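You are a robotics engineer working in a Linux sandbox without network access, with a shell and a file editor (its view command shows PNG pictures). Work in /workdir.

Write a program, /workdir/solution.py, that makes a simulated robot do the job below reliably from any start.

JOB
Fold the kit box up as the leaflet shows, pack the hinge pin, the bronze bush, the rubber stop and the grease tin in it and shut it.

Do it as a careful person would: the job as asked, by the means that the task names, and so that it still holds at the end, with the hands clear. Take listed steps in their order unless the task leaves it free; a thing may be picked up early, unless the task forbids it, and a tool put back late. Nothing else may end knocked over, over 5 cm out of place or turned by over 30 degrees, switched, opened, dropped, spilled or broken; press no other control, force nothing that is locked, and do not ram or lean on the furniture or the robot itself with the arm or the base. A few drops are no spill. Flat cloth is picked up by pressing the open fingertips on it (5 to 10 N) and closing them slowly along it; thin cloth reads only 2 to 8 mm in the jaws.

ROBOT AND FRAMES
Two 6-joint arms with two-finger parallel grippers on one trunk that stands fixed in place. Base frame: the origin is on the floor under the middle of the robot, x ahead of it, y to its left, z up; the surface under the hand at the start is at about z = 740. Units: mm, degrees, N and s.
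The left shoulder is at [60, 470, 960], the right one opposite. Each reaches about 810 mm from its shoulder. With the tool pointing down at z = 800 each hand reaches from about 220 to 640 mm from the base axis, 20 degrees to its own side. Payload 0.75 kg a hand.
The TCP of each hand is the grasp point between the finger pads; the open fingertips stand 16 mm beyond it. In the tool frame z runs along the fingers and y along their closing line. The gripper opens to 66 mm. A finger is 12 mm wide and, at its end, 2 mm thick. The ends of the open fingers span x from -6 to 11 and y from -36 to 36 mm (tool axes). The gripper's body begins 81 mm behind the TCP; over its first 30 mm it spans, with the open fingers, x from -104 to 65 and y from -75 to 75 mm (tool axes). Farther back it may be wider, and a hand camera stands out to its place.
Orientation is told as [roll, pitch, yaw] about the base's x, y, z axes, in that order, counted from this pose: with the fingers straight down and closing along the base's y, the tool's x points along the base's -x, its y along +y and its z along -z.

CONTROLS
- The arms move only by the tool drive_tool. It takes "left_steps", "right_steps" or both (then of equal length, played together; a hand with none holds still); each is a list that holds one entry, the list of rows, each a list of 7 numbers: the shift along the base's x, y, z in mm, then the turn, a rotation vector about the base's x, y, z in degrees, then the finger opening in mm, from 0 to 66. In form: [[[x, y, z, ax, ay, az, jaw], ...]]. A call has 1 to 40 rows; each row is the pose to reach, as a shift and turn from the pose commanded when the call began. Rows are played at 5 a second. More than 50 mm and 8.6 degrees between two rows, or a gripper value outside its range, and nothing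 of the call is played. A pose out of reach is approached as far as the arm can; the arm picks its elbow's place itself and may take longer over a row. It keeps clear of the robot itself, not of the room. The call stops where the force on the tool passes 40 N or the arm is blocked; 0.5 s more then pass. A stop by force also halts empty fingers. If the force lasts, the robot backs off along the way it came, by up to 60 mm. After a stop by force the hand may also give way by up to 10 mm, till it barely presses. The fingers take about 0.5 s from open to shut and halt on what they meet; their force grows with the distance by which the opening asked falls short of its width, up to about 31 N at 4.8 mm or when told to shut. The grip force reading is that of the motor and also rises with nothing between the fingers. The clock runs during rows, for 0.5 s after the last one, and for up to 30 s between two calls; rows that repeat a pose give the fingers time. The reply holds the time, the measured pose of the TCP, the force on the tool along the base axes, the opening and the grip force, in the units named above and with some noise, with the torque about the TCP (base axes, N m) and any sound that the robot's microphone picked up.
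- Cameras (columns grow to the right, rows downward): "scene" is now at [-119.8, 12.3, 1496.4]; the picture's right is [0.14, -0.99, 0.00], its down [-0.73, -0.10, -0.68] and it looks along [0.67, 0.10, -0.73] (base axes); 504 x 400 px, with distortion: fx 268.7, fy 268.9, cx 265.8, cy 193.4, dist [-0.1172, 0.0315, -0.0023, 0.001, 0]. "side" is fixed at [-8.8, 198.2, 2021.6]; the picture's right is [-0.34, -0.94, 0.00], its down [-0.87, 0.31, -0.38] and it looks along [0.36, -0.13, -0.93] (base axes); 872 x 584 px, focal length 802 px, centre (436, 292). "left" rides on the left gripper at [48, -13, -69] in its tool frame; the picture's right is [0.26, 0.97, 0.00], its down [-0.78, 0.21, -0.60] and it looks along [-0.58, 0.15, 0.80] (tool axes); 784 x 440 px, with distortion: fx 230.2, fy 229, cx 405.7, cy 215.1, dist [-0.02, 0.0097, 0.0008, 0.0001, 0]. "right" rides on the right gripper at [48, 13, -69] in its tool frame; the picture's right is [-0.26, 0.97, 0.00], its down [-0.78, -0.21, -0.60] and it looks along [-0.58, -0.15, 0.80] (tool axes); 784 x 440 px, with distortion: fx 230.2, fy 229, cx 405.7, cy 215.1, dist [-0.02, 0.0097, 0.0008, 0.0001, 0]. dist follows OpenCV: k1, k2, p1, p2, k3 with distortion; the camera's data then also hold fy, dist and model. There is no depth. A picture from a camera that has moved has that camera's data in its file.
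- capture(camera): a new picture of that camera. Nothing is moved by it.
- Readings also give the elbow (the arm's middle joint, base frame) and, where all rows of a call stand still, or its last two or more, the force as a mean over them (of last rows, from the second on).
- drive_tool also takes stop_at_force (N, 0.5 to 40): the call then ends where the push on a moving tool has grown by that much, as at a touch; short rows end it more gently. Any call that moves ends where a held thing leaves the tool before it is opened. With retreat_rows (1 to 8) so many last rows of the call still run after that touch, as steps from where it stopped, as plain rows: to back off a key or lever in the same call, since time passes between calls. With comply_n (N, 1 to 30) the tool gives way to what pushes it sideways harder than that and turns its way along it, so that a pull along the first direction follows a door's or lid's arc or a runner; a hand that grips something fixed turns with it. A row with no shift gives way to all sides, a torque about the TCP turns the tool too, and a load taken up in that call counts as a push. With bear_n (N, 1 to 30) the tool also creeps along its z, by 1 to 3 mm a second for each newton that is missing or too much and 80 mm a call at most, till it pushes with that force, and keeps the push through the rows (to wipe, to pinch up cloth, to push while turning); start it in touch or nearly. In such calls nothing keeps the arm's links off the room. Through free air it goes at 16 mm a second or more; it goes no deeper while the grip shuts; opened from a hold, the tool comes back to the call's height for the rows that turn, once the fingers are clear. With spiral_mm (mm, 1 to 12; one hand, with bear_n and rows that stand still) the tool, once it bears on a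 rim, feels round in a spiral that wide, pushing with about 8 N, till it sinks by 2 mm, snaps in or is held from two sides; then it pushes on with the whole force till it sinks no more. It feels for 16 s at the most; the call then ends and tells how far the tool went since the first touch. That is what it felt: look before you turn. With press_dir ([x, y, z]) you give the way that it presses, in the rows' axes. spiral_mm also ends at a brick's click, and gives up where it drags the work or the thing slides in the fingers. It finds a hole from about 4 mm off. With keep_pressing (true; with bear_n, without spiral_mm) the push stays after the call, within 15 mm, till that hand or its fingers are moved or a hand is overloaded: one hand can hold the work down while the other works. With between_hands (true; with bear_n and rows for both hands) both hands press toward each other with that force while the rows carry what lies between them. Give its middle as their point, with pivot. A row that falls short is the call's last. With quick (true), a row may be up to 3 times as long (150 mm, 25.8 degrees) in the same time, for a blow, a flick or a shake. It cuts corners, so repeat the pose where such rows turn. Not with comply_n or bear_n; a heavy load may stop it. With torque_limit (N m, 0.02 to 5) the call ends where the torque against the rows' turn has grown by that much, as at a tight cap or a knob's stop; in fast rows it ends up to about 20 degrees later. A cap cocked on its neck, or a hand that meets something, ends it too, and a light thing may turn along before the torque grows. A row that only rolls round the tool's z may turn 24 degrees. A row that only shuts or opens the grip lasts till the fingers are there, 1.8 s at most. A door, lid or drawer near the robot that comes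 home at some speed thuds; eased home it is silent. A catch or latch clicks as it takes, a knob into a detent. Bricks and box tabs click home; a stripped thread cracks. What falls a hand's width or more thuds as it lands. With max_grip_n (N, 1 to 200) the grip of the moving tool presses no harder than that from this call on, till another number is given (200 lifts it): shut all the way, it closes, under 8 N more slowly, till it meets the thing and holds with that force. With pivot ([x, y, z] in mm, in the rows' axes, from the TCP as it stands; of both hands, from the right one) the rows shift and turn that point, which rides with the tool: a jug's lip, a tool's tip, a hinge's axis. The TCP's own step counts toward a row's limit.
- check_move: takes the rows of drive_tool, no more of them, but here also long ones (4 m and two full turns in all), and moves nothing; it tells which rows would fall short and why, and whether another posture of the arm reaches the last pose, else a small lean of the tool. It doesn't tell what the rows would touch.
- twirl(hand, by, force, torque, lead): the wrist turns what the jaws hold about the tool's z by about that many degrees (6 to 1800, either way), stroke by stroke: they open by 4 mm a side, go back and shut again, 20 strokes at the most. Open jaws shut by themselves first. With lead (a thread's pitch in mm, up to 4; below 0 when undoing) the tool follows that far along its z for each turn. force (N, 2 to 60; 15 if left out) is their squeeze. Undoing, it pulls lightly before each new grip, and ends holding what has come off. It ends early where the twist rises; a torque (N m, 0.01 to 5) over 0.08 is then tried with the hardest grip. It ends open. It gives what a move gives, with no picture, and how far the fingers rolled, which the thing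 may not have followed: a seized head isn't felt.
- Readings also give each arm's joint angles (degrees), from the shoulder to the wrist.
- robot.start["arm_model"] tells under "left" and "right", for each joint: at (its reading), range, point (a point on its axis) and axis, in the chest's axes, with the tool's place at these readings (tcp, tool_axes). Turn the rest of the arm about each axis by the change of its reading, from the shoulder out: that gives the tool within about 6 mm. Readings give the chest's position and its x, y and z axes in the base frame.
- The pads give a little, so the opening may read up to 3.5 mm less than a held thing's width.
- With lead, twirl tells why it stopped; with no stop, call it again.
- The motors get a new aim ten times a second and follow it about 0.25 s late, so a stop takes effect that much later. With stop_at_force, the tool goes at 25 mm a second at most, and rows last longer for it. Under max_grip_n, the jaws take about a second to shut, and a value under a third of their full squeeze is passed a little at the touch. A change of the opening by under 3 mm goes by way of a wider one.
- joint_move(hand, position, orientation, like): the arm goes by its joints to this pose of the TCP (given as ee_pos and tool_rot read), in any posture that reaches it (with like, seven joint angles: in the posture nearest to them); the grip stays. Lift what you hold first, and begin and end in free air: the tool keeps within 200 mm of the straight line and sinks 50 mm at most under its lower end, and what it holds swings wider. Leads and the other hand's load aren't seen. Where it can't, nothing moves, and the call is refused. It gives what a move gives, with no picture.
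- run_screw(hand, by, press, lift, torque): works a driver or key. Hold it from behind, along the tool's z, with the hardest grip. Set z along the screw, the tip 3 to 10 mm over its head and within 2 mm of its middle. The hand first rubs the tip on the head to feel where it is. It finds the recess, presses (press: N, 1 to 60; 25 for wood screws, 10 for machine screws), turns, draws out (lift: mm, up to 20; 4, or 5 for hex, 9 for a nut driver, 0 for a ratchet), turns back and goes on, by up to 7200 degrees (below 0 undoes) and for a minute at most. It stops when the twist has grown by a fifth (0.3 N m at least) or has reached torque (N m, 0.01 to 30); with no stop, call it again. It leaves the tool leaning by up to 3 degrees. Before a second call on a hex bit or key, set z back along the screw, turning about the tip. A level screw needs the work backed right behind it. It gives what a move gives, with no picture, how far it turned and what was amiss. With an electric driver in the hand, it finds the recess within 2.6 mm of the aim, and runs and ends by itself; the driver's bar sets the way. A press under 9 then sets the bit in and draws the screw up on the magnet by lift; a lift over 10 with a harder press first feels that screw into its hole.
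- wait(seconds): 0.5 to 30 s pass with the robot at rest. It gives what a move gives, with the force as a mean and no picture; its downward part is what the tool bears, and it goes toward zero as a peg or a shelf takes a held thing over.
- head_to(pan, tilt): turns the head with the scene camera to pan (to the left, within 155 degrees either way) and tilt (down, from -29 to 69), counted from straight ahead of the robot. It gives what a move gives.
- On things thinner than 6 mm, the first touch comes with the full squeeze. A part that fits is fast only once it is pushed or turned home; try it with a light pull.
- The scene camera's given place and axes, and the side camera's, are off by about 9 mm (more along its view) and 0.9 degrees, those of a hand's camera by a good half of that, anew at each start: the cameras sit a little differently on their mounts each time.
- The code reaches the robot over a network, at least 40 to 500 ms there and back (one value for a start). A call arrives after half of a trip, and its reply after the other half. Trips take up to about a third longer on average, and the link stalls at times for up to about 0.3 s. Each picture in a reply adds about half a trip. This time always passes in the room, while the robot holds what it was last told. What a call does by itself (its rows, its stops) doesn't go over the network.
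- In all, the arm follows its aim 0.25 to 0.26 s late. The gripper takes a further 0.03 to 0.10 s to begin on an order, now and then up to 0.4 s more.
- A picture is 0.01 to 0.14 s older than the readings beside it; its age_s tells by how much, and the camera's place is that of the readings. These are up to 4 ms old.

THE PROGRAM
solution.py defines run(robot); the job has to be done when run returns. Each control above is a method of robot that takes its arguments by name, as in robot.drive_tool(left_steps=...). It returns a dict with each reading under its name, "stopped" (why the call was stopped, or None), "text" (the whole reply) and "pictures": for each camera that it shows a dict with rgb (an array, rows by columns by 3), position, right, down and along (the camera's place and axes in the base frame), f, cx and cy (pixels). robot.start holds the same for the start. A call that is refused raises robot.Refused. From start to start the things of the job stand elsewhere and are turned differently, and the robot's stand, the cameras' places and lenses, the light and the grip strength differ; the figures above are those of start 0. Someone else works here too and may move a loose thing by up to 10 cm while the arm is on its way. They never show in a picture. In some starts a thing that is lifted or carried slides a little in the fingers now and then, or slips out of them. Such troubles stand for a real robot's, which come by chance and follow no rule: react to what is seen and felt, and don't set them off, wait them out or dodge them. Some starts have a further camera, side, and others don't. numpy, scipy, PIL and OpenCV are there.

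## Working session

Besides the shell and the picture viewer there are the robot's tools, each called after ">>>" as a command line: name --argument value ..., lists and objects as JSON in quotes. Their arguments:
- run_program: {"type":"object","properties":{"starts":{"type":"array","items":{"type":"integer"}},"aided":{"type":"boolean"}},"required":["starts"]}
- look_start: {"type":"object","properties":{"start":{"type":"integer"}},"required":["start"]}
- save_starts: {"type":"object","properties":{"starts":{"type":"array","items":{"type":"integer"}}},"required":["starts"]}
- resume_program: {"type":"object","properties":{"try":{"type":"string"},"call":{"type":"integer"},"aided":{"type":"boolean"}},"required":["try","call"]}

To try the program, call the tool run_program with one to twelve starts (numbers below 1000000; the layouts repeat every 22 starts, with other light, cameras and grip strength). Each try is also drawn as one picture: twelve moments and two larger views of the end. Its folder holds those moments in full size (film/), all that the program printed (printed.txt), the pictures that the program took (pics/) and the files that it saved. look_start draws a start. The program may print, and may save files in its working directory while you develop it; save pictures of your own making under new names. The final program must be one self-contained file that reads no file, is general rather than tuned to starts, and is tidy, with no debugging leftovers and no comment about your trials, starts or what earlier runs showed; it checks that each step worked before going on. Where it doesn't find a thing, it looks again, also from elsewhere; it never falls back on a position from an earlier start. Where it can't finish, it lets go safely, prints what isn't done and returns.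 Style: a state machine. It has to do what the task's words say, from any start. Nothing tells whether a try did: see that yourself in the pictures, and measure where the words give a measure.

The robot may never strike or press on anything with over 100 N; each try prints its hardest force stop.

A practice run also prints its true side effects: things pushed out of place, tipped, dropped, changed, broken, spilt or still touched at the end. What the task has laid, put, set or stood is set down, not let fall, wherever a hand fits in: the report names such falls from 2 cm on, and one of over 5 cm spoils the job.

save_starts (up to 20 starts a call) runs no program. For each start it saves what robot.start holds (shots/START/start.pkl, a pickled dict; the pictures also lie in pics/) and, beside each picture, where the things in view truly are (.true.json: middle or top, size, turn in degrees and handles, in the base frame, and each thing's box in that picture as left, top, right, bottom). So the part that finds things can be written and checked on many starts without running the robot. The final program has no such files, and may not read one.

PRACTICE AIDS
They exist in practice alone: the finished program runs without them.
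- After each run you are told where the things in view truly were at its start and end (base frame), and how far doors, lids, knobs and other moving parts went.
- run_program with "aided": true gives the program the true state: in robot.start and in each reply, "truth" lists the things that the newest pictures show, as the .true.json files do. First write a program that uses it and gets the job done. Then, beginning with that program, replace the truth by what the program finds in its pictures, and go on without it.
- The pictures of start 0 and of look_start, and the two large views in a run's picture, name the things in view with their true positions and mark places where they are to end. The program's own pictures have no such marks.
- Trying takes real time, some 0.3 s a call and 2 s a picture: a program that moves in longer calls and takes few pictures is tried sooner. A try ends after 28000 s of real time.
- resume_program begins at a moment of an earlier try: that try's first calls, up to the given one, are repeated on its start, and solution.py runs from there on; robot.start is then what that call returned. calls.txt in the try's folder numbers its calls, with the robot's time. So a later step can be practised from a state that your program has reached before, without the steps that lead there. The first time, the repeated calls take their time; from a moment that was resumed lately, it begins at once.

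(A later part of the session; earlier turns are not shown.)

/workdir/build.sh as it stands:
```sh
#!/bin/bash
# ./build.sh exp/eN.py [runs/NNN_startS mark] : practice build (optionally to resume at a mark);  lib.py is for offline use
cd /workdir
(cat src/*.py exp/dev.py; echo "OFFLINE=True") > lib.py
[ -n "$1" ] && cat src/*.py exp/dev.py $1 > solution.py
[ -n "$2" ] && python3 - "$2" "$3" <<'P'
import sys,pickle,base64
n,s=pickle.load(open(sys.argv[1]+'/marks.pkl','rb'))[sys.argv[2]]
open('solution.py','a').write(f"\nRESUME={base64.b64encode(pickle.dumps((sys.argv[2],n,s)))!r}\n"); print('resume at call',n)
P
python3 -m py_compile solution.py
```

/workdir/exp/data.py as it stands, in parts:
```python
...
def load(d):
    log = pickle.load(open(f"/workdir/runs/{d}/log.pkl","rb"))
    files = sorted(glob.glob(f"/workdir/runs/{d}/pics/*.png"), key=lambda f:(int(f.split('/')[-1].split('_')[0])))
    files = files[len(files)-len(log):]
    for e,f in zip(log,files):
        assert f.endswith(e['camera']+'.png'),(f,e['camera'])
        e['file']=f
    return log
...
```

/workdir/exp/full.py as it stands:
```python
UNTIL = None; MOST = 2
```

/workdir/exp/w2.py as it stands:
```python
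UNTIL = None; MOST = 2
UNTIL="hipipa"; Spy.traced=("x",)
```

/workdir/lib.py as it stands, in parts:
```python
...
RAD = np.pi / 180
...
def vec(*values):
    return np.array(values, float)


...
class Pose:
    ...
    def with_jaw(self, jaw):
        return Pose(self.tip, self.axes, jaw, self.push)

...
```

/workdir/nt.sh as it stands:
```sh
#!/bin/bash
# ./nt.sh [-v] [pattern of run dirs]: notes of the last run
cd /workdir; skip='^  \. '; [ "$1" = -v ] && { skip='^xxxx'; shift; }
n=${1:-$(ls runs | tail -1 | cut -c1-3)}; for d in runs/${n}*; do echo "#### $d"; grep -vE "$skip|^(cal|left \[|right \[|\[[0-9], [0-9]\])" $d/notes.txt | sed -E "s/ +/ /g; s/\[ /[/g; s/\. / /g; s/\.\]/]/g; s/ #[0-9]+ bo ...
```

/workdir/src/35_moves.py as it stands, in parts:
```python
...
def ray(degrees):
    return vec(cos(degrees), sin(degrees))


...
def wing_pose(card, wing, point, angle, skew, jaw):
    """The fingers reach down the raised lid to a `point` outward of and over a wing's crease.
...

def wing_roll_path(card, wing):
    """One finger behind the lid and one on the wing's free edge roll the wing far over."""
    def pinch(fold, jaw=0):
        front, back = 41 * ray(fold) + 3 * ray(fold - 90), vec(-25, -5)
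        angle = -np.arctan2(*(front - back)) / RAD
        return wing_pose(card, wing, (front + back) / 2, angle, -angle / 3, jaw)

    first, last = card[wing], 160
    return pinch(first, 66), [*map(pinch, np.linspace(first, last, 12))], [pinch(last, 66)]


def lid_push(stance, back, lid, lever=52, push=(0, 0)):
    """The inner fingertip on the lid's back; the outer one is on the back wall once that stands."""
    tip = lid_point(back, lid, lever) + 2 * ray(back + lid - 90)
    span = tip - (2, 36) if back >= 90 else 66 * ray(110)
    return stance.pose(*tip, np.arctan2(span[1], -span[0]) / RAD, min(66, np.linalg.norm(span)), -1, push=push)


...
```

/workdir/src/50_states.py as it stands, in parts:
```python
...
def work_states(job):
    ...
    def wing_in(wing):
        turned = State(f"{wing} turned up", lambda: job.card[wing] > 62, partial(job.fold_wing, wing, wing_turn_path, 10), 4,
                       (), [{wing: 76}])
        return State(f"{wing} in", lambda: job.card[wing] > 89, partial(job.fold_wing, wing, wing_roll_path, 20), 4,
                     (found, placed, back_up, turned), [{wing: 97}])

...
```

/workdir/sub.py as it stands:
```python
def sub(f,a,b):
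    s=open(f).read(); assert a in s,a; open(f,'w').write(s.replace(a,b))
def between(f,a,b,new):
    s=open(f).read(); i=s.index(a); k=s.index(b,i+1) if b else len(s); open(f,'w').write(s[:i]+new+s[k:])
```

>>> run_program --starts '[22,24,25,26,28,33,31,53]' --aided true

```text
start 22: the program ran to its end; ended at 1493 s after 746 calls; force stops 0; side effects: none; picture: runs/062_start22/film.png
truly, at the start (base frame, mm): kit box middle [475.0, -29.0, 741.0], turned -8.0 degrees; hinge pin middle [400.0, -307.0, 750.0], turned 39.0 degrees; kit box inside top [476.0, -27.0, 743.0], turned -8.0 degrees; bronze bush middle [646.0, -242.0, 750.0], turned 161.0 degrees; rubber stop middle [330.0, 223.0, 750.0], turned 170.0 degrees; grease tin middle [393.0, 342.0, 750.0], turned 23.0 degrees; kit box left back ear middle [374.0, 86.0, 741.0], turned to 0.0 degrees (shut 90.0, open 0.0); kit box left lid wing middle [397.0, 183.0, 741.0], turned to 0.0 degrees (shut 90.0, open 0.0); kit box left side middle [360.0, -14.0, 741.0], turned to 0.0 degrees (shut 90.0, open 0.0); kit box back wall middle [489.0, 71.0, 741.0], turned to -0.0 degrees (shut 90.0, open 0.0); kit box left front ear middle [347.0, -115.0, 741.0], turned to -0.0 degrees (shut 90.0, open 0.0); kit box lid middle [502.0, 166.0, 741.0], turned to 0.0 degrees (shut 90.0, open 0.0); kit box lid flap middle [514.0, 257.0, 741.0], turned to 0.0 degrees (shut 90.0, open 0.0); kit box front wall middle [462.0, -130.0, 741.0], turned to -0.0 degrees (shut 90.0, open 0.0); kit box wall top middle [458.0, -157.0, 741.0], turned to -0.0 degrees (shut 90.0, open 0.0); kit box inner wall middle [454.0, -184.0, 741.0], turned to -0.0 degrees (shut 90.0, open 0.0)
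truly, at the end (base frame, mm): kit box middle [399.0, -62.0, 741.0], turned 0.0 degrees; hinge pin middle [376.0, -83.0, 753.0], turned 0.0 degrees; kit box inside top [399.0, -60.0, 743.0], turned 0.0 degrees; bronze bush middle [452.0, -88.0, 753.0], turned 98.0 degrees; kit box wall top middle [399.0, -135.0, 791.0], turned to 81.7 degrees (shut 90.0, open 0.0); kit box front wall middle [399.0, -139.0, 766.0], turned to 89.5 degrees (shut 90.0, open 0.0); kit box inner wall middle [399.0, -132.0, 767.0], turned to 97.4 degrees (shut 90.0, open 0.0); kit box lid flap middle [399.0, -127.0, 767.0], turned to 86.2 degrees (shut 90.0, open 0.0); kit box left front ear middle [337.0, -136.0, 765.0], turned to 89.6 degrees (shut 90.0, open 0.0); kit box right front ear middle [462.0, -135.0, 766.0], turned to 89.6 degrees (shut 90.0, open 0.0); kit box lid middle [399.0, -55.0, 789.0], turned to 93.6 degrees (shut 90.0, open 0.0); kit box left lid wing middle [316.0, -58.0, 771.0], turned to 103.1 degrees (shut 90.0, open 0.0); kit box left side middle [308.0, -62.0, 766.0], turned to 91.3 degrees (shut 90.0, open 0.0); kit box right lid wing middle [481.0, -57.0, 771.0], turned to 103.2 degrees (shut 90.0, open 0.0); kit box right side middle [490.0, -61.0, 766.0], turned to 89.7 degrees (shut 90.0, open 0.0); kit box back wall middle [398.0, 16.0, 766.0], turned to 87.6 degrees (shut 90.0, open 0.0)
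truly, parts that move: kit box left back ear turns from 90 (shut) to 0 (open) degrees: 0 at the start, -69 to 165.3 on the way, 90.9 at the end; kit box left lid wing turns from 90 (shut) to 0 (open) degrees: 0 at the start, 0 to 172 on the way, 103.1 at the end; kit box left side turns from 90 (shut) to 0 (open) degrees: 0 at the start, 0 to 157.9 on the way, 91.3 at the end; kit box back wall turns from 90 (shut) to 0 (open) degrees: -0 at the start, -1.1 to 90.8 on the way, 87.6 at the end; kit box left front ear turns from 90 (shut) to 0 (open) degrees: -0 at the start, -69 to 157.3 on the way, 89.6 at the end; kit box lid turns from 90 (shut) to 0 (open) degrees: 0 at the start, -7.5 to 93.6 on the way, 93.6 at the end; kit box lid flap turns from 90 (shut) to 0 (open) degrees: 0 at the start, -12.9 to 108.4 on the way, 86.2 at the end; kit box front wall turns from 90 (shut) to 0 (open) degrees: -0 at the start, -0.2 to 90.5 on the way, 89.5 at the end
grease tin packed: the fingers missed the grease tin

start 24: the program ran to its end; ended at 1406 s after 714 calls; force stops 0; side effects: none; picture: runs/062_start24/film.png
truly, at the start (base frame, mm): kit box middle [383.0, -41.0, 741.0], turned 164.0 degrees; hinge pin middle [456.0, -492.0, 750.0], turned 55.0 degrees; kit box inside top [383.0, -43.0, 743.0], turned 164.0 degrees; bronze bush middle [521.0, -273.0, 750.0], turned -136.0 degrees; rubber stop middle [490.0, 270.0, 750.0], turned 56.0 degrees; grease tin middle [381.0, 247.0, 750.0], turned 94.0 degrees; kit box right front ear middle [299.0, 89.0, 741.0], turned to -0.0 degrees (shut 90.0, open 0.0); kit box inner wall middle [426.0, 109.0, 741.0], turned to -0.0 degrees (shut 90.0, open 0.0); kit box wall top middle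 [418.0, 83.0, 741.0], turned to -0.0 degrees (shut 90.0, open 0.0); kit box front wall middle [411.0, 56.0, 741.0], turned to -0.0 degrees (shut 90.0, open 0.0); kit box left lid wing middle [430.0, -263.0, 741.0], turned to 0.0 degrees (shut 90.0, open 0.0); kit box lid middle [329.0, -231.0, 741.0], turned to -0.0 degrees (shut 90.0, open 0.0); kit box right side middle [271.0, -10.0, 741.0], turned to -0.0 degrees (shut 90.0, open 0.0); kit box left back ear middle [467.0, -170.0, 741.0], turned to 0.0 degrees (shut 90.0, open 0.0); kit box back wall middle [355.0, -139.0, 741.0], turned to -0.0 degrees (shut 90.0, open 0.0); kit box lid flap middle [304.0, -319.0, 741.0], turned to 0.0 degrees (shut 90.0, open 0.0)
truly, at the end (base frame, mm): kit box middle [419.0, 49.0, 741.0], turned 179.0 degrees; hinge pin middle [391.0, 26.0, 753.0], turned 2.0 degrees; kit box inside top [419.0, 47.0, 743.0], turned 179.0 degrees; rubber stop middle [390.0, 72.0, 753.0], turned -82.0 degrees; grease tin middle [457.0, 69.0, 753.0], turned 71.0 degrees; kit box wall top middle [421.0, 122.0, 791.0], turned to 80.6 degrees (shut 90.0, open 0.0); kit box right front ear middle [359.0, 124.0, 765.0], turned to 89.6 degrees (shut 90.0, open 0.0); kit box front wall middle [421.0, 126.0, 766.0], turned to 89.5 degrees (shut 90.0, open 0.0); kit box inner wall middle [421.0, 119.0, 767.0], turned to 98.4 degrees (shut 90.0, open 0.0); kit box lid flap middle [421.0, 114.0, 767.0], turned to 85.9 degrees (shut 90.0, open 0.0); kit box left front ear middle [483.0, 121.0, 766.0], turned to 89.6 degrees (shut 90.0, open 0.0); kit box lid middle [419.0, 42.0, 789.0], turned to 93.8 degrees (shut 90.0, open 0.0); kit box right lid wing middle [337.0, 47.0, 770.0], turned to 103.3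 degrees (shut 90.0, open 0.0); kit box right side middle [328.0, 51.0, 766.0], turned to 91.4 degrees (shut 90.0, open 0.0); kit box back wall middle [418.0, -29.0, 766.0], turned to 87.7 degrees (shut 90.0, open 0.0); kit box right back ear middle [354.0, -22.0, 765.0], turned to 91.6 degrees (shut 90.0, open 0.0)
truly, parts that move: kit box right front ear turns from 90 (shut) to 0 (open) degrees: -0 at the start, -74.5 to 156.1 on the way, 89.6 at the end; kit box inner wall turns from 90 (shut) to 0 (open) degrees: -0 at the start, -0 to 109.9 on the way, 98.4 at the end; kit box wall top turns from 90 (shut) to 0 (open) degrees: -0 at the start, -0 to 99.6 on the way, 80.6 at the end; kit box front wall turns from 90 (shut) to 0 (open) degrees: -0 at the start, -0.2 to 90.6 on the way, 89.5 at the end; kit box left lid wing turns from 90 (shut) to 0 (open) degrees: 0 at the start, 0 to 172 on the way, 103.3 at the end; kit box lid turns from 90 (shut) to 0 (open) degrees: -0 at the start, -9.9 to 93.8 on the way, 93.8 at the end; kit box right side turns from 90 (shut) to 0 (open) degrees: -0 at the start, -0 to 159.6 on the way, 91.4 at the end; kit box left back ear turns from 90 (shut) to 0 (open) degrees: 0 at the start, -47.3 to 163 on the way, 90.6 at the end

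start 25: the program ran to its end; ended at 1491 s after 758 calls; force stops 0; side effects: none; picture: runs/062_start25/film.png
truly, at the start (base frame, mm): kit box middle [437.0, 65.0, 741.0], turned -8.0 degrees; hinge pin middle [538.0, -310.0, 750.0], turned 148.0 degrees; kit box inside top [437.0, 66.0, 743.0], turned -8.0 degrees; bronze bush middle [333.0, -300.0, 750.0], turned 104.0 degrees; rubber stop middle [312.0, 370.0, 750.0], turned -79.0 degrees; grease tin middle [283.0, 247.0, 750.0], turned -89.0 degrees; kit box lid middle [465.0, 260.0, 741.0], turned to 0.0 degrees (shut 90.0, open 0.0); kit box left lid wing middle [361.0, 278.0, 741.0], turned to 0.0 degrees (shut 90.0, open 0.0); kit box back wall middle [451.0, 165.0, 741.0], turned to -0.0 degrees (shut 90.0, open 0.0); kit box left back ear middle [337.0, 181.0, 741.0], turned to 0.0 degrees (shut 90.0, open 0.0); kit box lid flap middle [478.0, 350.0, 741.0], turned to 0.0 degrees (shut 90.0, open 0.0); kit box right lid wing middle [570.0, 248.0, 741.0], turned to 0.0 degrees (shut 90.0, open 0.0); kit box right back ear middle [566.0, 148.0, 741.0], turned to 0.0 degrees (shut 90.0, open 0.0); kit box left side middle [322.0, 81.0, 741.0], turned to 0.0 degrees (shut 90.0, open 0.0); kit box left front ear middle [308.0, -20.0, 741.0], turned to -0.0 degrees (shut 90.0, open 0.0); kit box right side middle [552.0, 48.0, 741.0], turned to 0.0 degrees (shut 90.0, open 0.0)
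truly, at the end (base frame, mm): kit box middle [416.0, -32.0, 741.0], turned -3.0 degrees; hinge pin middle [382.0, -56.0, 753.0], turned -2.0 degrees; kit box inside top [416.0, -31.0, 743.0], turned -3.0 degrees; rubber stop middle [390.0, 0.0, 753.0], turned 78.0 degrees; grease tin middle [460.0, -8.0, 753.0], turned -31.0 degrees; kit box wall top middle [412.0, -106.0, 791.0], turned to 80.4 degrees (shut 90.0, open 0.0); kit box front wall middle [412.0, -109.0, 766.0], turned to 89.5 degrees (shut 90.0, open 0.0); kit box inner wall middle [412.0, -102.0, 768.0], turned to 98.6 degrees (shut 90.0, open 0.0); kit box left front ear middle [351.0, -103.0, 765.0], turned to 89.6 degrees (shut 90.0, open 0.0); kit box lid flap middle [413.0, -98.0, 765.0], turned to 85.4 degrees (shut 90.0, open 0.0); kit box right front ear middle [475.0, -109.0, 766.0], turned to 89.6 degrees (shut 90.0, open 0.0); kit box lid middle [416.0, -25.0, 788.0], turned to 94.3 degrees (shut 90.0, open 0.0); kit box back wall middle [419.0, 45.0, 766.0], turned to 87.6 degrees (shut 90.0, open 0.0); kit box left back ear middle [356.0, 44.0, 765.0], turned to 89.7 degrees (shut 90.0, open 0.0); kit box left lid wing middle [333.0, -24.0, 770.0], turned to 103.1 degrees (shut 90.0, open 0.0); kit box left side middle [325.0, -28.0, 766.0], turned to 91.4 degrees (shut 90.0, open 0.0)
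truly, parts that move: kit box lid turns from 90 (shut) to 0 (open) degrees: 0 at the start, -6.6 to 94.3 on the way, 94.3 at the end; kit box left lid wing turns from 90 (shut) to 0 (open) degrees: 0 at the start, 0 to 172 on the way, 103.1 at the end; kit box back wall turns from 90 (shut) to 0 (open) degrees: -0 at the start, -1.1 to 90.7 on the way, 87.6 at the end; kit box left back ear turns from 90 (shut) to 0 (open) degrees: 0 at the start, -73.8 to 163.5 on the way, 89.7 at the end; kit box lid flap turns from 90 (shut) to 0 (open) degrees: 0 at the start, -13.2 to 108.2 on the way, 85.4 at the end; kit box right lid wing turns from 90 (shut) to 0 (open) degrees: 0 at the start, 0 to 172 on the way, 103 at the end; kit box right back ear turns from 90 (shut) to 0 (open) degrees: 0 at the start, -35.3 to 164.4 on the way, 89.6 at the end; kit box left side turns from 90 (shut) to 0 (open) degrees: 0 at the start, 0 to 159.4 on the way, 91.4 at the end
grease tin packed: the fingers missed the grease tin

start 26: the program ran to its end; ended at 1655 s after 793 calls; force stops 0; side effects: none; picture: runs/062_start26/film.png
truly, at the start (base frame, mm): kit box middle [443.0, -93.0, 741.0], turned -153.0 degrees; hinge pin middle [400.0, -342.0, 750.0], turned -64.0 degrees; kit box inside top [444.0, -94.0, 743.0], turned -153.0 degrees; bronze bush middle [333.0, -316.0, 750.0], turned -89.0 degrees; rubber stop middle [407.0, 264.0, 750.0], turned -75.0 degrees; grease tin middle [428.0, 500.0, 750.0], turned -151.0 degrees; kit box right side middle [339.0, -145.0, 741.0], turned to 0.0 degrees (shut 90.0, open 0.0); kit box right back ear middle [384.0, -235.0, 741.0], turned to 0.0 degrees (shut 90.0, open 0.0); kit box right front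 ear middle [293.0, -53.0, 741.0], turned to -0.0 degrees (shut 90.0, open 0.0); kit box inner wall middle [373.0, 47.0, 741.0], turned to 0.0 degrees (shut 90.0, open 0.0); kit box wall top middle [385.0, 23.0, 741.0], turned to -0.0 degrees (shut 90.0, open 0.0); kit box front wall middle [398.0, -2.0, 741.0], turned to -0.0 degrees (shut 90.0, open 0.0); kit box back wall middle [488.0, -183.0, 741.0], turned to -0.0 degrees (shut 90.0, open 0.0); kit box right lid wing middle [438.0, -319.0, 741.0], turned to 0.0 degrees (shut 90.0, open 0.0); kit box left front ear middle [501.0, 51.0, 741.0], turned to -0.0 degrees (shut 90.0, open 0.0); kit box lid middle [531.0, -269.0, 741.0], turned to 0.0 degrees (shut 90.0, open 0.0)
truly, at the end (base frame, mm): kit box middle [406.0, 63.0, 741.0], turned -179.0 degrees; hinge pin middle [384.0, 25.0, 753.0], turned -178.0 degrees; kit box inside top [406.0, 61.0, 743.0], turned -179.0 degrees; bronze bush middle [461.0, 30.0, 753.0], turned 72.0 degrees; rubber stop middle [376.0, 87.0, 753.0], turned 81.0 degrees; grease tin middle [445.0, 84.0, 753.0], turned 28.0 degrees; kit box wall top middle [405.0, 136.0, 791.0], turned to 79.6 degrees (shut 90.0, open 0.0); kit box front wall middle [405.0, 140.0, 766.0], turned to 89.5 degrees (shut 90.0, open 0.0); kit box inner wall middle [405.0, 133.0, 768.0], turned to 99.4 degrees (shut 90.0, open 0.0); kit box lid flap middle [405.0, 128.0, 766.0], turned to 85.5 degrees (shut 90.0, open 0.0); kit box left front ear middle [467.0, 138.0, 766.0], turned to 89.6 degrees (shut 90.0, open 0.0); kit box lid middle [406.0, 56.0, 788.0], turned to 94.3 degrees (shut 90.0, open 0.0); kit box right lid wing middle [324.0, 57.0, 770.0], turned to 103.1 degrees (shut 90.0, open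 0.0); kit box right side middle [315.0, 61.0, 766.0], turned to 91.4 degrees (shut 90.0, open 0.0); kit box left lid wing middle [489.0, 60.0, 770.0], turned to 103.1 degrees (shut 90.0, open 0.0); kit box left side middle [498.0, 65.0, 766.0], turned to 89.5 degrees (shut 90.0, open 0.0)
truly, parts that move: kit box right side turns from 90 (shut) to 0 (open) degrees: 0 at the start, 0 to 158.2 on the way, 91.4 at the end; kit box right back ear turns from 90 (shut) to 0 (open) degrees: 0 at the start, -69.9 to 162.8 on the way, 90 at the end; kit box right front ear turns from 90 (shut) to 0 (open) degrees: -0 at the start, -70 to 155.5 on the way, 89.6 at the end; kit box inner wall turns from 90 (shut) to 0 (open) degrees: 0 at the start, 0 to 108.2 on the way, 99.4 at the end; kit box wall top turns from 90 (shut) to 0 (open) degrees: -0 at the start, -0 to 97.8 on the way, 79.6 at the end; kit box front wall turns from 90 (shut) to 0 (open) degrees: -0 at the start, -0.2 to 90.5 on the way, 89.5 at the end; kit box back wall turns from 90 (shut) to 0 (open) degrees: -0 at the start, -1 to 90.8 on the way, 87.6 at the end; kit box right lid wing turns from 90 (shut) to 0 (open) degrees: 0 at the start, 0 to 172 on the way, 103.1 at the end
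bronze bush packed: the fingers missed the bronze bush

start 28: the program ran to its end; ended at 1750 s after 727 calls; force stops 0; side effects: none; picture: runs/062_start28/film.png
truly, at the start (base frame, mm): kit box middle [396.0, 7.0, 741.0], turned 164.0 degrees; hinge pin middle [366.0, -354.0, 750.0], turned -101.0 degrees; kit box inside top [395.0, 5.0, 743.0], turned 164.0 degrees; bronze bush middle [542.0, -302.0, 750.0], turned 166.0 degrees; rubber stop middle [563.0, 366.0, 750.0], turned -109.0 degrees; grease tin middle [372.0, 304.0, 750.0], turned 146.0 degrees; kit box wall top middle [431.0, 131.0, 741.0], turned to -0.0 degrees (shut 90.0, open 0.0); kit box inner wall middle [438.0, 158.0, 741.0], turned to 0.0 degrees (shut 90.0, open 0.0); kit box front wall middle [423.0, 105.0, 741.0], turned to -0.0 degrees (shut 90.0, open 0.0); kit box right front ear middle [312.0, 137.0, 741.0], turned to -0.0 degrees (shut 90.0, open 0.0); kit box back wall middle [368.0, -90.0, 741.0], turned to -0.0 degrees (shut 90.0, open 0.0); kit box lid middle [342.0, -183.0, 741.0], turned to 0.0 degrees (shut 90.0, open 0.0); kit box right back ear middle [257.0, -58.0, 741.0], turned to 0.0 degrees (shut 90.0, open 0.0); kit box right lid wing middle [239.0, -157.0, 741.0], turned to 0.0 degrees (shut 90.0, open 0.0); kit box right side middle [284.0, 39.0, 741.0], turned to -0.0 degrees (shut 90.0, open 0.0); kit box left front ear middle [535.0, 74.0, 741.0], turned to -0.0 degrees (shut 90.0, open 0.0)
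truly, at the end (base frame, mm): kit box middle [404.0, 64.0, 741.0], turned 179.0 degrees; hinge pin middle [376.0, 40.0, 753.0], turned -1.0 degrees; kit box inside top [404.0, 62.0, 743.0], turned 179.0 degrees; bronze bush middle [454.0, 33.0, 753.0], turned 147.0 degrees; rubber stop middle [374.0, 96.0, 753.0], turned 99.0 degrees; grease tin middle [444.0, 88.0, 753.0], turned 46.0 degrees; kit box wall top middle [405.0, 137.0, 791.0], turned to 80.0 degrees (shut 90.0, open 0.0); kit box front wall middle [405.0, 141.0, 766.0], turned to 89.5 degrees (shut 90.0, open 0.0); kit box inner wall middle [405.0, 134.0, 768.0], turned to 99.0 degrees (shut 90.0, open 0.0); kit box right front ear middle [344.0, 138.0, 765.0], turned to 89.6 degrees (shut 90.0, open 0.0); kit box lid flap middle [405.0, 129.0, 768.0], turned to 86.3 degrees (shut 90.0, open 0.0); kit box left front ear middle [468.0, 137.0, 766.0], turned to 89.6 degrees (shut 90.0, open 0.0); kit box lid middle [404.0, 57.0, 789.0], turned to 93.4 degrees (shut 90.0, open 0.0); kit box right lid wing middle [322.0, 61.0, 771.0], turned to 103.2 degrees (shut 90.0, open 0.0); kit box right side middle [314.0, 65.0, 766.0], turned to 91.4 degrees (shut 90.0, open 0.0); kit box left lid wing middle [487.0, 59.0, 771.0], turned to 103.3 degrees (shut 90.0, open 0.0)
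truly, parts that move: kit box wall top turns from 90 (shut) to 0 (open) degrees: -0 at the start, -0 to 97.1 on the way, 80 at the end; kit box inner wall turns from 90 (shut) to 0 (open) degrees: 0 at the start, 0 to 109.5 on the way, 99 at the end; kit box front wall turns from 90 (shut) to 0 (open) degrees: -0 at the start, -0.2 to 90.5 on the way, 89.5 at the end; kit box right front ear turns from 90 (shut) to 0 (open) degrees: -0 at the start, -76 to 153.8 on the way, 89.6 at the end; kit box back wall turns from 90 (shut) to 0 (open) degrees: -0 at the start, -0.5 to 90.8 on the way, 87.6 at the end; kit box lid turns from 90 (shut) to 0 (open) degrees: 0 at the start, -6.6 to 93.4 on the way, 93.4 at the end; kit box right back ear turns from 90 (shut) to 0 (open) degrees: 0 at the start, -76 to 166 on the way, 90.8 at the end; kit box right lid wing turns from 90 (shut) to 0 (open) degrees: 0 at the start, 0 to 172 on the way, 103.2 at the end

start 33: the program ran to its end; ended at 1425 s after 756 calls; force stops 1, the hardest at 40 N; side effects: none; picture: runs/062_start33/film.png
truly, at the start (base frame, mm): kit box middle [471.0, -76.0, 741.0], turned 11.0 degrees; hinge pin middle [377.0, -385.0, 750.0], turned 117.0 degrees; kit box inside top [471.0, -74.0, 743.0], turned 11.0 degrees; bronze bush middle [337.0, -296.0, 750.0], turned -167.0 degrees; rubber stop middle [612.0, 424.0, 750.0], turned 125.0 degrees; grease tin middle [353.0, 341.0, 750.0], turned 152.0 degrees; kit box left side middle [357.0, -99.0, 741.0], turned to 0.0 degrees (shut 90.0, open 0.0); kit box left front ear middle [378.0, -199.0, 741.0], turned to -0.0 degrees (shut 90.0, open 0.0); kit box left lid wing middle [328.0, 100.0, 741.0], turned to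 0.0 degrees (shut 90.0, open 0.0); kit box lid middle [432.0, 118.0, 741.0], turned to 0.0 degrees (shut 90.0, open 0.0); kit box lid flap middle [414.0, 207.0, 741.0], turned to 0.0 degrees (shut 90.0, open 0.0); kit box left back ear middle [338.0, 0.0, 741.0], turned to 0.0 degrees (shut 90.0, open 0.0); kit box front wall middle [491.0, -175.0, 741.0], turned to -0.0 degrees (shut 90.0, open 0.0); kit box wall top middle [497.0, -202.0, 741.0], turned to -0.0 degrees (shut 90.0, open 0.0); kit box back wall middle [451.0, 24.0, 741.0], turned to -0.0 degrees (shut 90.0, open 0.0); kit box inner wall middle [502.0, -229.0, 741.0], turned to 0.0 degrees (shut 90.0, open 0.0)
truly, at the end (base frame, mm): kit box middle [405.0, -66.0, 741.0], turned 1.0 degrees; hinge pin middle [384.0, -99.0, 753.0], turned -180.0 degrees; kit box inside top [405.0, -64.0, 743.0], turned 1.0 degrees; bronze bush middle [454.0, -95.0, 753.0], turned -66.0 degrees; rubber stop middle [375.0, -47.0, 753.0], turned 100.0 degrees; grease tin middle [441.0, -38.0, 753.0], turned -7.0 degrees; kit box wall top middle [407.0, -139.0, 791.0], turned to 80.6 degrees (shut 90.0, open 0.0); kit box front wall middle [407.0, -143.0, 766.0], turned to 89.5 degrees (shut 90.0, open 0.0); kit box inner wall middle [407.0, -136.0, 767.0], turned to 98.5 degrees (shut 90.0, open 0.0); kit box lid flap middle [406.0, -131.0, 767.0], turned to 86.0 degrees (shut 90.0, open 0.0); kit box left front ear middle [345.0, -140.0, 766.0], turned to 89.6 degrees (shut 90.0, open 0.0); kit box right front ear middle [469.0, -138.0, 766.0], turned to 89.6 degrees (shut 90.0, open 0.0); kit box lid middle [405.0, -59.0, 789.0], turned to 93.7 degrees (shut 90.0, open 0.0); kit box left lid wing middle [322.0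, -63.0, 771.0], turned to 103.0 degrees (shut 90.0, open 0.0); kit box left side middle [314.0, -68.0, 766.0], turned to 91.0 degrees (shut 90.0, open 0.0); kit box right lid wing middle [488.0, -60.0, 771.0], turned to 103.2 degrees (shut 90.0, open 0.0)
truly, parts that move: kit box left side turns from 90 (shut) to 0 (open) degrees: 0 at the start, 0 to 159.4 on the way, 91 at the end; kit box left front ear turns from 90 (shut) to 0 (open) degrees: -0 at the start, -74 to 154.5 on the way, 89.6 at the end; kit box left lid wing turns from 90 (shut) to 0 (open) degrees: 0 at the start, 0 to 172 on the way, 103 at the end; kit box lid turns from 90 (shut) to 0 (open) degrees: 0 at the start, -5 to 93.7 on the way, 93.7 at the end; kit box lid flap turns from 90 (shut) to 0 (open) degrees: 0 at the start, -12.9 to 107.7 on the way, 86 at the end; kit box left back ear turns from 90 (shut) to 0 (open) degrees: 0 at the start, -73.9 to 167.3 on the way, 89.8 at the end; kit box front wall turns from 90 (shut) to 0 (open) degrees: -0 at the start, -0.2 to 90.5 on the way, 89.5 at the end; kit box wall top turns from 90 (shut) to 0 (open) degrees: -0 at the start, -0 to 97.7 on the way, 80.6 at the end
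near side loosened: stopped in row 2 (right hand): the force on the tool passed its limit at 40 N (the readings are from after the stop); the commanded pose is now the measured one
hinge pin packed: the fingers missed the hinge pin

start 31: the program ran to its end; ended at 1435 s after 747 calls; force stops 0; side effects: none; picture: runs/062_start31/film.png
truly, at the start (base frame, mm): kit box middle [332.0, -8.0, 741.0], turned -17.0 degrees; hinge pin middle [269.0, -363.0, 750.0], turned 108.0 degrees; kit box inside top [332.0, -6.0, 743.0], turned -17.0 degrees; bronze bush middle [343.0, -325.0, 750.0], turned 55.0 degrees; rubber stop middle [319.0, 377.0, 750.0], turned -98.0 degrees; grease tin middle [634.0, 183.0, 750.0], turned 59.0 degrees; kit box lid middle [390.0, 181.0, 741.0], turned to 0.0 degrees (shut 90.0, open 0.0); kit box back wall middle [362.0, 89.0, 741.0], turned to -0.0 degrees (shut 90.0, open 0.0); kit box left lid wing middle [290.0, 215.0, 741.0], turned to 0.0 degrees (shut 90.0, open 0.0); kit box lid flap middle [417.0, 268.0, 741.0], turned to 0.0 degrees (shut 90.0, open 0.0); kit box right lid wing middle [492.0, 152.0, 741.0], turned to 0.0 degrees (shut 90.0, open 0.0); kit box right front ear middle [412.0, -140.0, 741.0], turned to -0.0 degrees (shut 90.0, open 0.0); kit box left back ear middle [251.0, 123.0, 741.0], turned to 0.0 degrees (shut 90.0, open 0.0); kit box inner wall middle [285.0, -157.0, 741.0], turned to -0.0 degrees (shut 90.0, open 0.0); kit box right back ear middle [472.0, 54.0, 741.0], turned to 0.0 degrees (shut 90.0, open 0.0); kit box wall top middle [293.0, -131.0, 741.0], turned to -0.0 degrees (shut 90.0, open 0.0)
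truly, at the end (base frame, mm): kit box middle [405.0, -60.0, 741.0], turned 0.0 degrees; hinge pin middle [384.0, -96.0, 753.0], turned -180.0 degrees; kit box inside top [405.0, -58.0, 743.0], turned 0.0 degrees; bronze bush middle [460.0, -88.0, 753.0], turned -63.0 degrees; rubber stop middle [372.0, -37.0, 753.0], turned 81.0 degrees; grease tin middle [441.0, -34.0, 753.0], turned 79.0 degrees; kit box wall top middle [406.0, -133.0, 791.0], turned to 80.4 degrees (shut 90.0, open 0.0); kit box front wall middle [406.0, -136.0, 766.0], turned to 89.5 degrees (shut 90.0, open 0.0); kit box inner wall middle [406.0, -129.0, 768.0], turned to 98.7 degrees (shut 90.0, open 0.0); kit box left front ear middle [344.0, -133.0, 765.0], turned to 89.6 degrees (shut 90.0, open 0.0); kit box lid flap middle [406.0, -125.0, 765.0], turned to 85.4 degrees (shut 90.0, open 0.0); kit box right front ear middle [468.0, -132.0, 766.0], turned to 89.6 degrees (shut 90.0, open 0.0); kit box lid middle [405.0, -53.0, 788.0], turned to 94.4 degrees (shut 90.0, open 0.0); kit box left lid wing middle [322.0, -56.0, 770.0], turned to 103.0 degrees (shut 90.0, open 0.0); kit box left side middle [314.0, -60.0, 766.0], turned to 91.1 degrees (shut 90.0, open 0.0); kit box right lid wing middle [488.0, -54.0, 770.0], turned to 103.0 degrees (shut 90.0, open 0.0)
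truly, parts that move: kit box lid turns from 90 (shut) to 0 (open) degrees: 0 at the start, -9.2 to 94.4 on the way, 94.4 at the end; kit box back wall turns from 90 (shut) to 0 (open) degrees: -0 at the start, -1.2 to 90.8 on the way, 87.6 at the end; kit box left lid wing turns from 90 (shut) to 0 (open) degrees: 0 at the start, 0 to 172 on the way, 103 at the end; kit box lid flap turns from 90 (shut) to 0 (open) degrees: 0 at the start, -13.4 to 109.1 on the way, 85.4 at the end; kit box right lid wing turns from 90 (shut) to 0 (open) degrees: 0 at the start, -0.4 to 172 on the way, 103 at the end; kit box right front ear turns from 90 (shut) to 0 (open) degrees: -0 at the start, -27.9 to 155.4 on the way, 89.6 at the end; kit box left back ear turns from 90 (shut) to 0 (open) degrees: 0 at the start, -76.2 to 166.3 on the way, 89.7 at the end; kit box inner wall turns from 90 (shut) to 0 (open) degrees: -0 at the start, -0.1 to 109.3 on the way, 98.7 at the end
bronze bush packed: stopped in row 13 (right hand): the held thing left the tool; the commanded pose is now the measured one

start 53: the program ran to its end; ended at 1531 s after 742 calls; force stops 0; side effects: none; picture: runs/062_start53/film.png
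truly, at the start (base frame, mm): kit box middle [332.0, -8.0, 741.0], turned -17.0 degrees; hinge pin middle [269.0, -363.0, 750.0], turned 108.0 degrees; kit box inside top [332.0, -6.0, 743.0], turned -17.0 degrees; bronze bush middle [343.0, -325.0, 750.0], turned 55.0 degrees; rubber stop middle [319.0, 377.0, 750.0], turned -98.0 degrees; grease tin middle [634.0, 183.0, 750.0], turned 59.0 degrees; kit box wall top middle [293.0, -131.0, 741.0], turned to -0.0 degrees (shut 90.0, open 0.0); kit box inner wall middle [285.0, -157.0, 741.0], turned to -0.0 degrees (shut 90.0, open 0.0); kit box front wall middle [302.0, -104.0, 741.0], turned to -0.0 degrees (shut 90.0, open 0.0); kit box back wall middle [362.0, 89.0, 741.0], turned to -0.0 degrees (shut 90.0, open 0.0); kit box right front ear middle [412.0, -140.0, 741.0], turned to -0.0 degrees (shut 90.0, open 0.0); kit box left back ear middle [251.0, 123.0, 741.0], turned to 0.0 degrees (shut 90.0, open 0.0); kit box lid middle [390.0, 181.0, 741.0], turned to 0.0 degrees (shut 90.0, open 0.0); kit box left lid wing middle [290.0, 215.0, 741.0], turned to 0.0 degrees (shut 90.0, open 0.0); kit box left front ear middle [190.0, -71.0, 741.0], turned to -0.0 degrees (shut 90.0, open 0.0); kit box left side middle [221.0, 27.0, 741.0], turned to 0.0 degrees (shut 90.0, open 0.0)
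truly, at the end (base frame, mm): kit box middle [401.0, -51.0, 741.0], turned 4.0 degrees; hinge pin middle [382.0, -85.0, 753.0], turned -175.0 degrees; kit box inside top [401.0, -50.0, 743.0], turned 4.0 degrees; bronze bush middle [454.0, -75.0, 753.0], turned 179.0 degrees; rubber stop middle [368.0, -30.0, 753.0], turned 84.0 degrees; grease tin middle [434.0, -23.0, 753.0], turned 104.0 degrees; kit box wall top middle [407.0, -125.0, 791.0], turned to 79.6 degrees (shut 90.0, open 0.0); kit box front wall middle [407.0, -128.0, 766.0], turned to 89.5 degrees (shut 90.0, open 0.0); kit box left front ear middle [345.0, -129.0, 765.0], turned to 89.6 degrees (shut 90.0, open 0.0); kit box inner wall middle [406.0, -121.0, 768.0], turned to 99.4 degrees (shut 90.0, open 0.0); kit box lid flap middle [406.0, -116.0, 768.0], turned to 86.5 degrees (shut 90.0, open 0.0); kit box right front ear middle [469.0, -120.0, 766.0], turned to 89.6 degrees (shut 90.0, open 0.0); kit box lid middle [400.0, -44.0, 789.0], turned to 93.3 degrees (shut 90.0, open 0.0); kit box left lid wing middle [318.0, -53.0, 771.0], turned to 103.3 degrees (shut 90.0, open 0.0); kit box left side middle [310.0, -58.0, 766.0], turned to 91.4 degrees (shut 90.0, open 0.0); kit box back wall middle [395.0, 26.0, 766.0], turned to 87.7 degrees (shut 90.0, open 0.0)
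truly, parts that move: kit box wall top turns from 90 (shut) to 0 (open) degrees: -0 at the start, -0 to 97.6 on the way, 79.6 at the end; kit box inner wall turns from 90 (shut) to 0 (open) degrees: -0 at the start, -0 to 109.9 on the way, 99.4 at the end; kit box front wall turns from 90 (shut) to 0 (open) degrees: -0 at the start, -0.2 to 90.5 on the way, 89.5 at the end; kit box back wall turns from 90 (shut) to 0 (open) degrees: -0 at the start, -1.2 to 90.8 on the way, 87.7 at the end; kit box right front ear turns from 90 (shut) to 0 (open) degrees: -0 at the start, -38.8 to 155.8 on the way, 89.6 at the end; kit box left back ear turns from 90 (shut) to 0 (open) degrees: 0 at the start, -73.3 to 165.8 on the way, 92.2 at the end; kit box lid turns from 90 (shut) to 0 (open) degrees: 0 at the start, -6.9 to 93.3 on the way, 93.3 at the end; kit box left lid wing turns from 90 (shut) to 0 (open) degrees: 0 at the start, 0 to 172 on the way, 103.3 at the end
```

```bash
cd /workdir; for s in 22 24 25 26 28 33 31 53; do echo "## $s"; grep -E "^(shut j|wing j|== .*wiin|SETTLE|TROUBLE|PART)" runs/062_start$s/notes.txt | grep -v "j2 " | sed -E "s/ +/ /g; s/#[0-9]+ box//" | cut -c1-130; done
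```

```text
## 22
SETTLE 385 [6. 1.8]
shut j53 [-1.3 0.9 0.5]  403,-54,-1 flap=2 nw=85
wing j15 [5.7 0.6 1.3]  406,-57,-2 back=47 flap=-2 lid=-8 nw=172
== newiin0@516 413,-55,-2 lid=-3 nw=102
shut j54 [ 1.2 1.2 -0.1]  404,-58,-2 fw=81
wing j14 [-5.6 -6.3 2.1]  402,-57,0 fw=172 flap=-4 lid=-4
== fawiin0@558 409,-55,-0 fw=101
SETTLE 630 [4. 5.8 4.6 2. ]
TROUBLE the fingers missed the grease tin
## 24
SETTLE 492 [2.6 2.5 2.1 5.1]
shut j54 [-1.5 1.8 1.8]  418,47,180 back=41 nw=83
wing j14 [ 7.9 -0.6 1.2]  422,50,-180 back=48 flap=-2 lid=-10 nw=172
== newiin0@505 422,39,-0 back=41 lid=-3 flap=-2 nw=102
shut j52 [-0.3 0.8 0.4]  420,50,180 fw=83
wing j14 [-5.1 4.8 1.6]  419,50,180 fw=172 lid=-2
== fawiin0@545 420,38,-1 back=38 fw=103
SETTLE 600 [2.5 2.7 2.9 6.1]
## 25
PART 17 hinge pin 0.57 None [538.0, -310.0, 750.0]
shut j55 [-3. 0.4 0.2]  419,-27,-4 flap=-0 lid=-0 nw=84
wing j15 [3.5 0.5 1.4]  422,-30,-5 back=47 flap=-2 lid=-7 nw=172
== newiin0@513 424,-36,-5 nw=102
shut j52 [-1.2 0.3 0.3]  421,-31,-4 fw=82
wing j13 [-7.7 -7. 2.5]  419,-29,-3 fw=172 lid=-2
== fawiin0@559 421,-35,-4 fw=104
SETTLE 591 [6.6 4. 4.1 4.8]
TROUBLE the fingers missed the grease tin
SETTLE 703 [4.5 4.3 5.5 3.5]
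## 26
SETTLE 337 [3.1 4.1 5.1 1.5]
shut j14 [-0.2 -0.1 1.6]  417,36,-178 back=50 flap=0 nw=145
wing j13 [4.7 1.5 2. ]  423,43,-173 flap=-6 nw=172
== newiin0@546 429,39,6 back=40 nw=103
shut j52 [-0.2 0.5 -0.4]  422,44,-173 fw=81
wing j9 [-10.6 10.4 1.7]  425,47,-177 TILT 3 fw=172
== fawiin0@588 425,47,-6 back=37 fw=105
SETTLE 632 [5.2 4.4 1.7]
TROUBLE the fingers missed the bronze bush
## 28
shut j53 [-1.5 -0.6 0.9]  406,58,-178 nw=84
wing j15 [ 4.9 -0.8 1.4]  408,61,-178 back=46 flap=-3 lid=-7 nw=172
== newiin0@517 414,57,2 flap=-4 nw=103
shut j54 [-0.1 0.4 0.3]  407,60,-179 fw=82
wing j15 [-3.3 4.4 2.6]  406,59,-179 fw=172 lid=-2
== fawiin0@561 411,55,1 flap=-1 fw=101
## 33
TROUBLE stopped in row 2 (right hand): the force on the tool passed its limit at 40 N (the reading
SETTLE 186 [4.9 5.4 5.2 1.7]
SETTLE 289 [2.7 3. 6.2 3. ]
shut j53 [-1.2 1. -0.6]  411,-55,-1 flap=3 nw=84
wing j15 [ 3. -0.5 -0.9]  413,-59,-2 back=46 flap=-5 lid=-5 nw=172
== newiin0@514 411,-58,-2 flap=-6 nw=103
shut j54 [ 0.3 -1.4 1.6]  412,-58,-1 fw=80
wing j14 [-4.7 -5.3 2.2]  411,-58,-1 fw=172 lid=-1
== fawiin0@557 410,-56,-1 back=40 flap=-1 fw=104
TROUBLE the fingers missed the hinge pin
SETTLE 696 [2.9 5.1 3.5 6. ]
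## 31
SETTLE 116 [5.9 4.6 1.2]
SETTLE 305 [2.7 2.9 5.3 1. ]
SETTLE 377 [8.7 4. 4.5 4.2]
SETTLE 514 [2.9 2.3 2.7 5.1]
shut j52 [ 1.6 -1.3 3.2]  406,-52,-1 flap=-0 nw=83
wing j15 [9.6 0.3 3.4]  411,-55,-2 back=48 flap=-2 lid=-9 nw=172
== newiin0@500 416,-54,-2 nw=101
shut j54 [-0.2 0. -0.7]  410,-55,-1 fw=81
wing j14 [-6.4 -6.5 1.2]  408,-54,0 fw=172 lid=-4
== fawiin0@547 413,-52,-1 flap=5 fw=104
TROUBLE stopped in row 13 (right hand): the held thing left the tool; the commanded pose is now th
SETTLE 663 [2.6 5.4 1.8]
SETTLE 668 [5.6 4.6 0.5]
## 53
SETTLE 61 [5.2 3.4 1.4]
SETTLE 198 [3. 3.9 3.6 5.3]
SETTLE 296 [2.8 4.5 5.2 0.6]
shut j52 [ 1. -0. 2.9]  413,-34,-1 back=42 nw=84
wing j12 [ 3.5 -1.5 2.7]  413,-51,-5 TILT 5 back=40 lid=-6 nw=172
== newiin0@505 421,-53,-14 back=37 flap=1 nw=101
shut j9 [-1.8 -0.9 1.5]  408,-52,-1 back=46 fw=144
wing j6 [-11.4 -13. 2.5]  403,-49,3 back=44 fw=172 flap=-5
== fawiin0@565 406,-47,3 flap=2 fw=102
SETTLE 660 [6.1 4.8 0.6]
SETTLE 686 [6.4 3.6 1.1]
```

```bash
cd /workdir && for s in 22 25 26 33; do ./nt.sh -v 062_start$s | grep -B4 -A8 "TROUBLE the fingers missed" | cut -c1-150; echo; done; python3 - <<'E'
import pickle
for s,name in ((22,'grease tin'),(25,'grease tin'),(26,'bronze bush'),(33,'hinge pin')):
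    L=pickle.load(open(f'/workdir/runs/062_start{s}/log.pkl','rb')); last=None; ln=0
    for l in L:
        u=l['true'].get(name)
        if u:
            if u['centre']!=last: print(s,ln,'->',l['n'],l['tag'],l['camera'],u['centre'],u['yaw']); last=u['centre']
            ln=l['n']
E
```

```text
SEE 75 [0.8 0.2 0.1] [(218, 1)] flap:72/53
== rustpa0@641 409,-54,0 back=46 lid=-6 flap=72 nw=99
grasp left [260 20 0] [99.7 20 0 ] 46 0.0
  tips 5.2 [0.5 0.7 2.7]
TROUBLE the fingers missed the grease tin
== grtipa0@660 409,-54,0 lid=0 flap=51 nw=102 fw=107
== pafo1@675 409,-54,0 back=42
grasp left [240 20 0] [99.7 20 0 ] 46 44.0
  tips 4.7 [-1.6 1.5 5.9]
== grtipa1@684 409,-54,0 nw=99
SEE 83 [0.4 2.4 0.2] [(157, 1)] near wing:97/103
SEE 84 [-2.5 0.9 0 ] [(47, 1), (18, 0)] 
lowered [-50 75 -3] j61 m[-1 2 -3]  402,-54,0 back=91 flap=53 lid=64

  tips 1.7 [0.1 0 6.3]
== rustpa0@644 419,-35,-3 
grasp left [280 20 0] [97 20 0] 46 0.0
  tips 3.6 [-1.7 1.8 2.8]
TROUBLE the fingers missed the grease tin
== grtipa0@667 418,-34,-3 
== pafo1@682 419,-35,-3 
grasp left [80 20 0] [97 20 0] 46 44.0
  tips 4.7 [0.6 0.8 4.9]
SETTLE 703 [4.5 4.3 5.5 3.5]
== grtipa1@691 419,-34,-3 
SEE 85 [0.4 2.7 0.2] [(115, 1)] 
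SEE 86 [0.5 2.1 0.8] [(14, 0), (-11, 0), (14, 0), (-19, 0)] front:101/90 flap:22/53

  tips 3.0 [1.9 0.4 2.7]
== hipipa0@646 409,51,1 lid=3
grasp right [100 20 0] [260.8 20 0 ] 34 0.0
  tips 2.3 [0.9 0.5 2.8]
TROUBLE the fingers missed the bronze bush
== brbupa0@670 409,51,1 
SEE 77 [0 -3.1 0.2] [(250, 1)] 
== pafo1@683 410,52,1 
grasp right [100 20 0] [260.8 20 0 ] 34 25.0
  tips 4.4 [0 -1.3 3.8]
SEE 80 [0.6 -3.1 0.1] [(247, 1)] 
== brbupa1@692 410,51,1 
grasp left [162 0 0] [260.9 0 0 ] 34 32.9

flap [125 138 -2] j2 m[-2 1 -1]  410,-58,-1 flap=106 lid=2
== flin0@578 410,-56,-1 back=42 flap=52
grasp right [118.5 0 13 ] [179.5 0 13 ] 18 0.0
  tips 4.7 [2.7 0.3 3.2]
TROUBLE the fingers missed the hinge pin
== hipipa0@599 410,-57,-1 nw=100
== pafo1@612 410,-56,-1 
grasp right [99.7 0 13 ] [179.5 0 13 ] 18 17.2
  tips 7.3 [0.7 1.6 15.8]
== hipipa1@621 410,-56,-1 nbe=101
grasp right [220 -10 0] [319.5 -10 0 ] 34 32.8
  tips 2.7 [1 0.5 4.5]
== brbupa0@641 410,-57,-1 lid=3

22 0 -> 4 cafo0 scene [393.0, 342.0, 750.0] 23.0
22 662 -> 673 grtipa0 scene [459.0, 344.0, 750.0] 24.0
22 686 -> 696 grtipa1 left [440.0, -30.0, 753.0] -117.0
22 705 -> 720 lish0 scene [441.0, -27.0, 753.0] -117.0
22 721 -> 742 lish0 scene [437.0, -34.0, 753.0] -117.0
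25 0 -> 4 cafo0 scene [283.0, 247.0, 750.0] -89.0
25 70 -> 84 romafo0 left [383.0, 430.0, 750.0] -49.0
25 669 -> 680 grtipa0 scene [387.0, 529.0, 750.0] -49.0
25 694 -> 708 grtipa1 left [463.0, -6.0, 753.0] -32.0
25 717 -> 732 lish0 scene [463.0, -3.0, 753.0] -31.0
25 733 -> 754 lish0 scene [460.0, -8.0, 753.0] -31.0
26 0 -> 4 cafo0 scene [333.0, -316.0, 750.0] -89.0
26 672 -> 681 brbupa0 scene [333.0, -366.0, 750.0] -84.0
26 694 -> 706 brbupa1 right [458.0, 24.0, 753.0] 72.0
26 752 -> 767 lish0 scene [461.0, 22.0, 753.0] 72.0
26 768 -> 789 lish0 scene [461.0, 30.0, 753.0] 72.0
33 0 -> 4 cafo0 scene [377.0, -385.0, 750.0] 117.0
33 601 -> 610 hipipa0 scene [311.0, -460.0, 750.0] 97.0
33 623 -> 635 hipipa1 right [389.0, -90.0, 753.0] 179.0
33 643 -> 653 brbupa0 right [388.0, -91.0, 753.0] 178.0
33 710 -> 728 lish0 scene [389.0, -90.0, 753.0] 179.0
33 729 -> 752 lish0 scene [384.0, -99.0, 753.0] -180.0
```

```bash
cd /workdir && cp -r src bak/src_062 && python3 - <<'E'
from sub import *
between('src/35_moves.py','def wing_roll_path','def lid_push','''def wing_squeeze_path(card, wing):
    """One finger behind the lid and one on the wing's free edge roll the wing over and squeeze it flat."""
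    def pinch(fold):
        front, back = 41 * ray(fold) + 3 * ray(fold - 90), vec(-25, -4)
        angle = -np.arctan2(*(front - back)) / RAD
        return wing_pose(card, wing, (front + back) / 2, angle, -angle / 3, np.linalg.norm(front - back) - 8)

    rolling = [pinch(fold) for fold in np.linspace(card[wing], 128, 6)]
    flat = [wing_pose(card, wing, (-27, over), -3, 1, jaw) for over, jaw in ((11, 24), (8, 16), (5, 8), (2, 0))]
    return rolling[0].with_jaw(66), rolling + flat, [rolling[-1].with_jaw(66)]


''')
sub('src/50_states.py','wing_roll_path, 20','wing_squeeze_path, 1')
sub('src/50_states.py','[{wing: 97}]','[{wing: 95}]')
E
echo 'UNTIL="hipipa"; MOST=2' > exp/w2.py; ./build.sh exp/full.py
```

```text
(no output)
```

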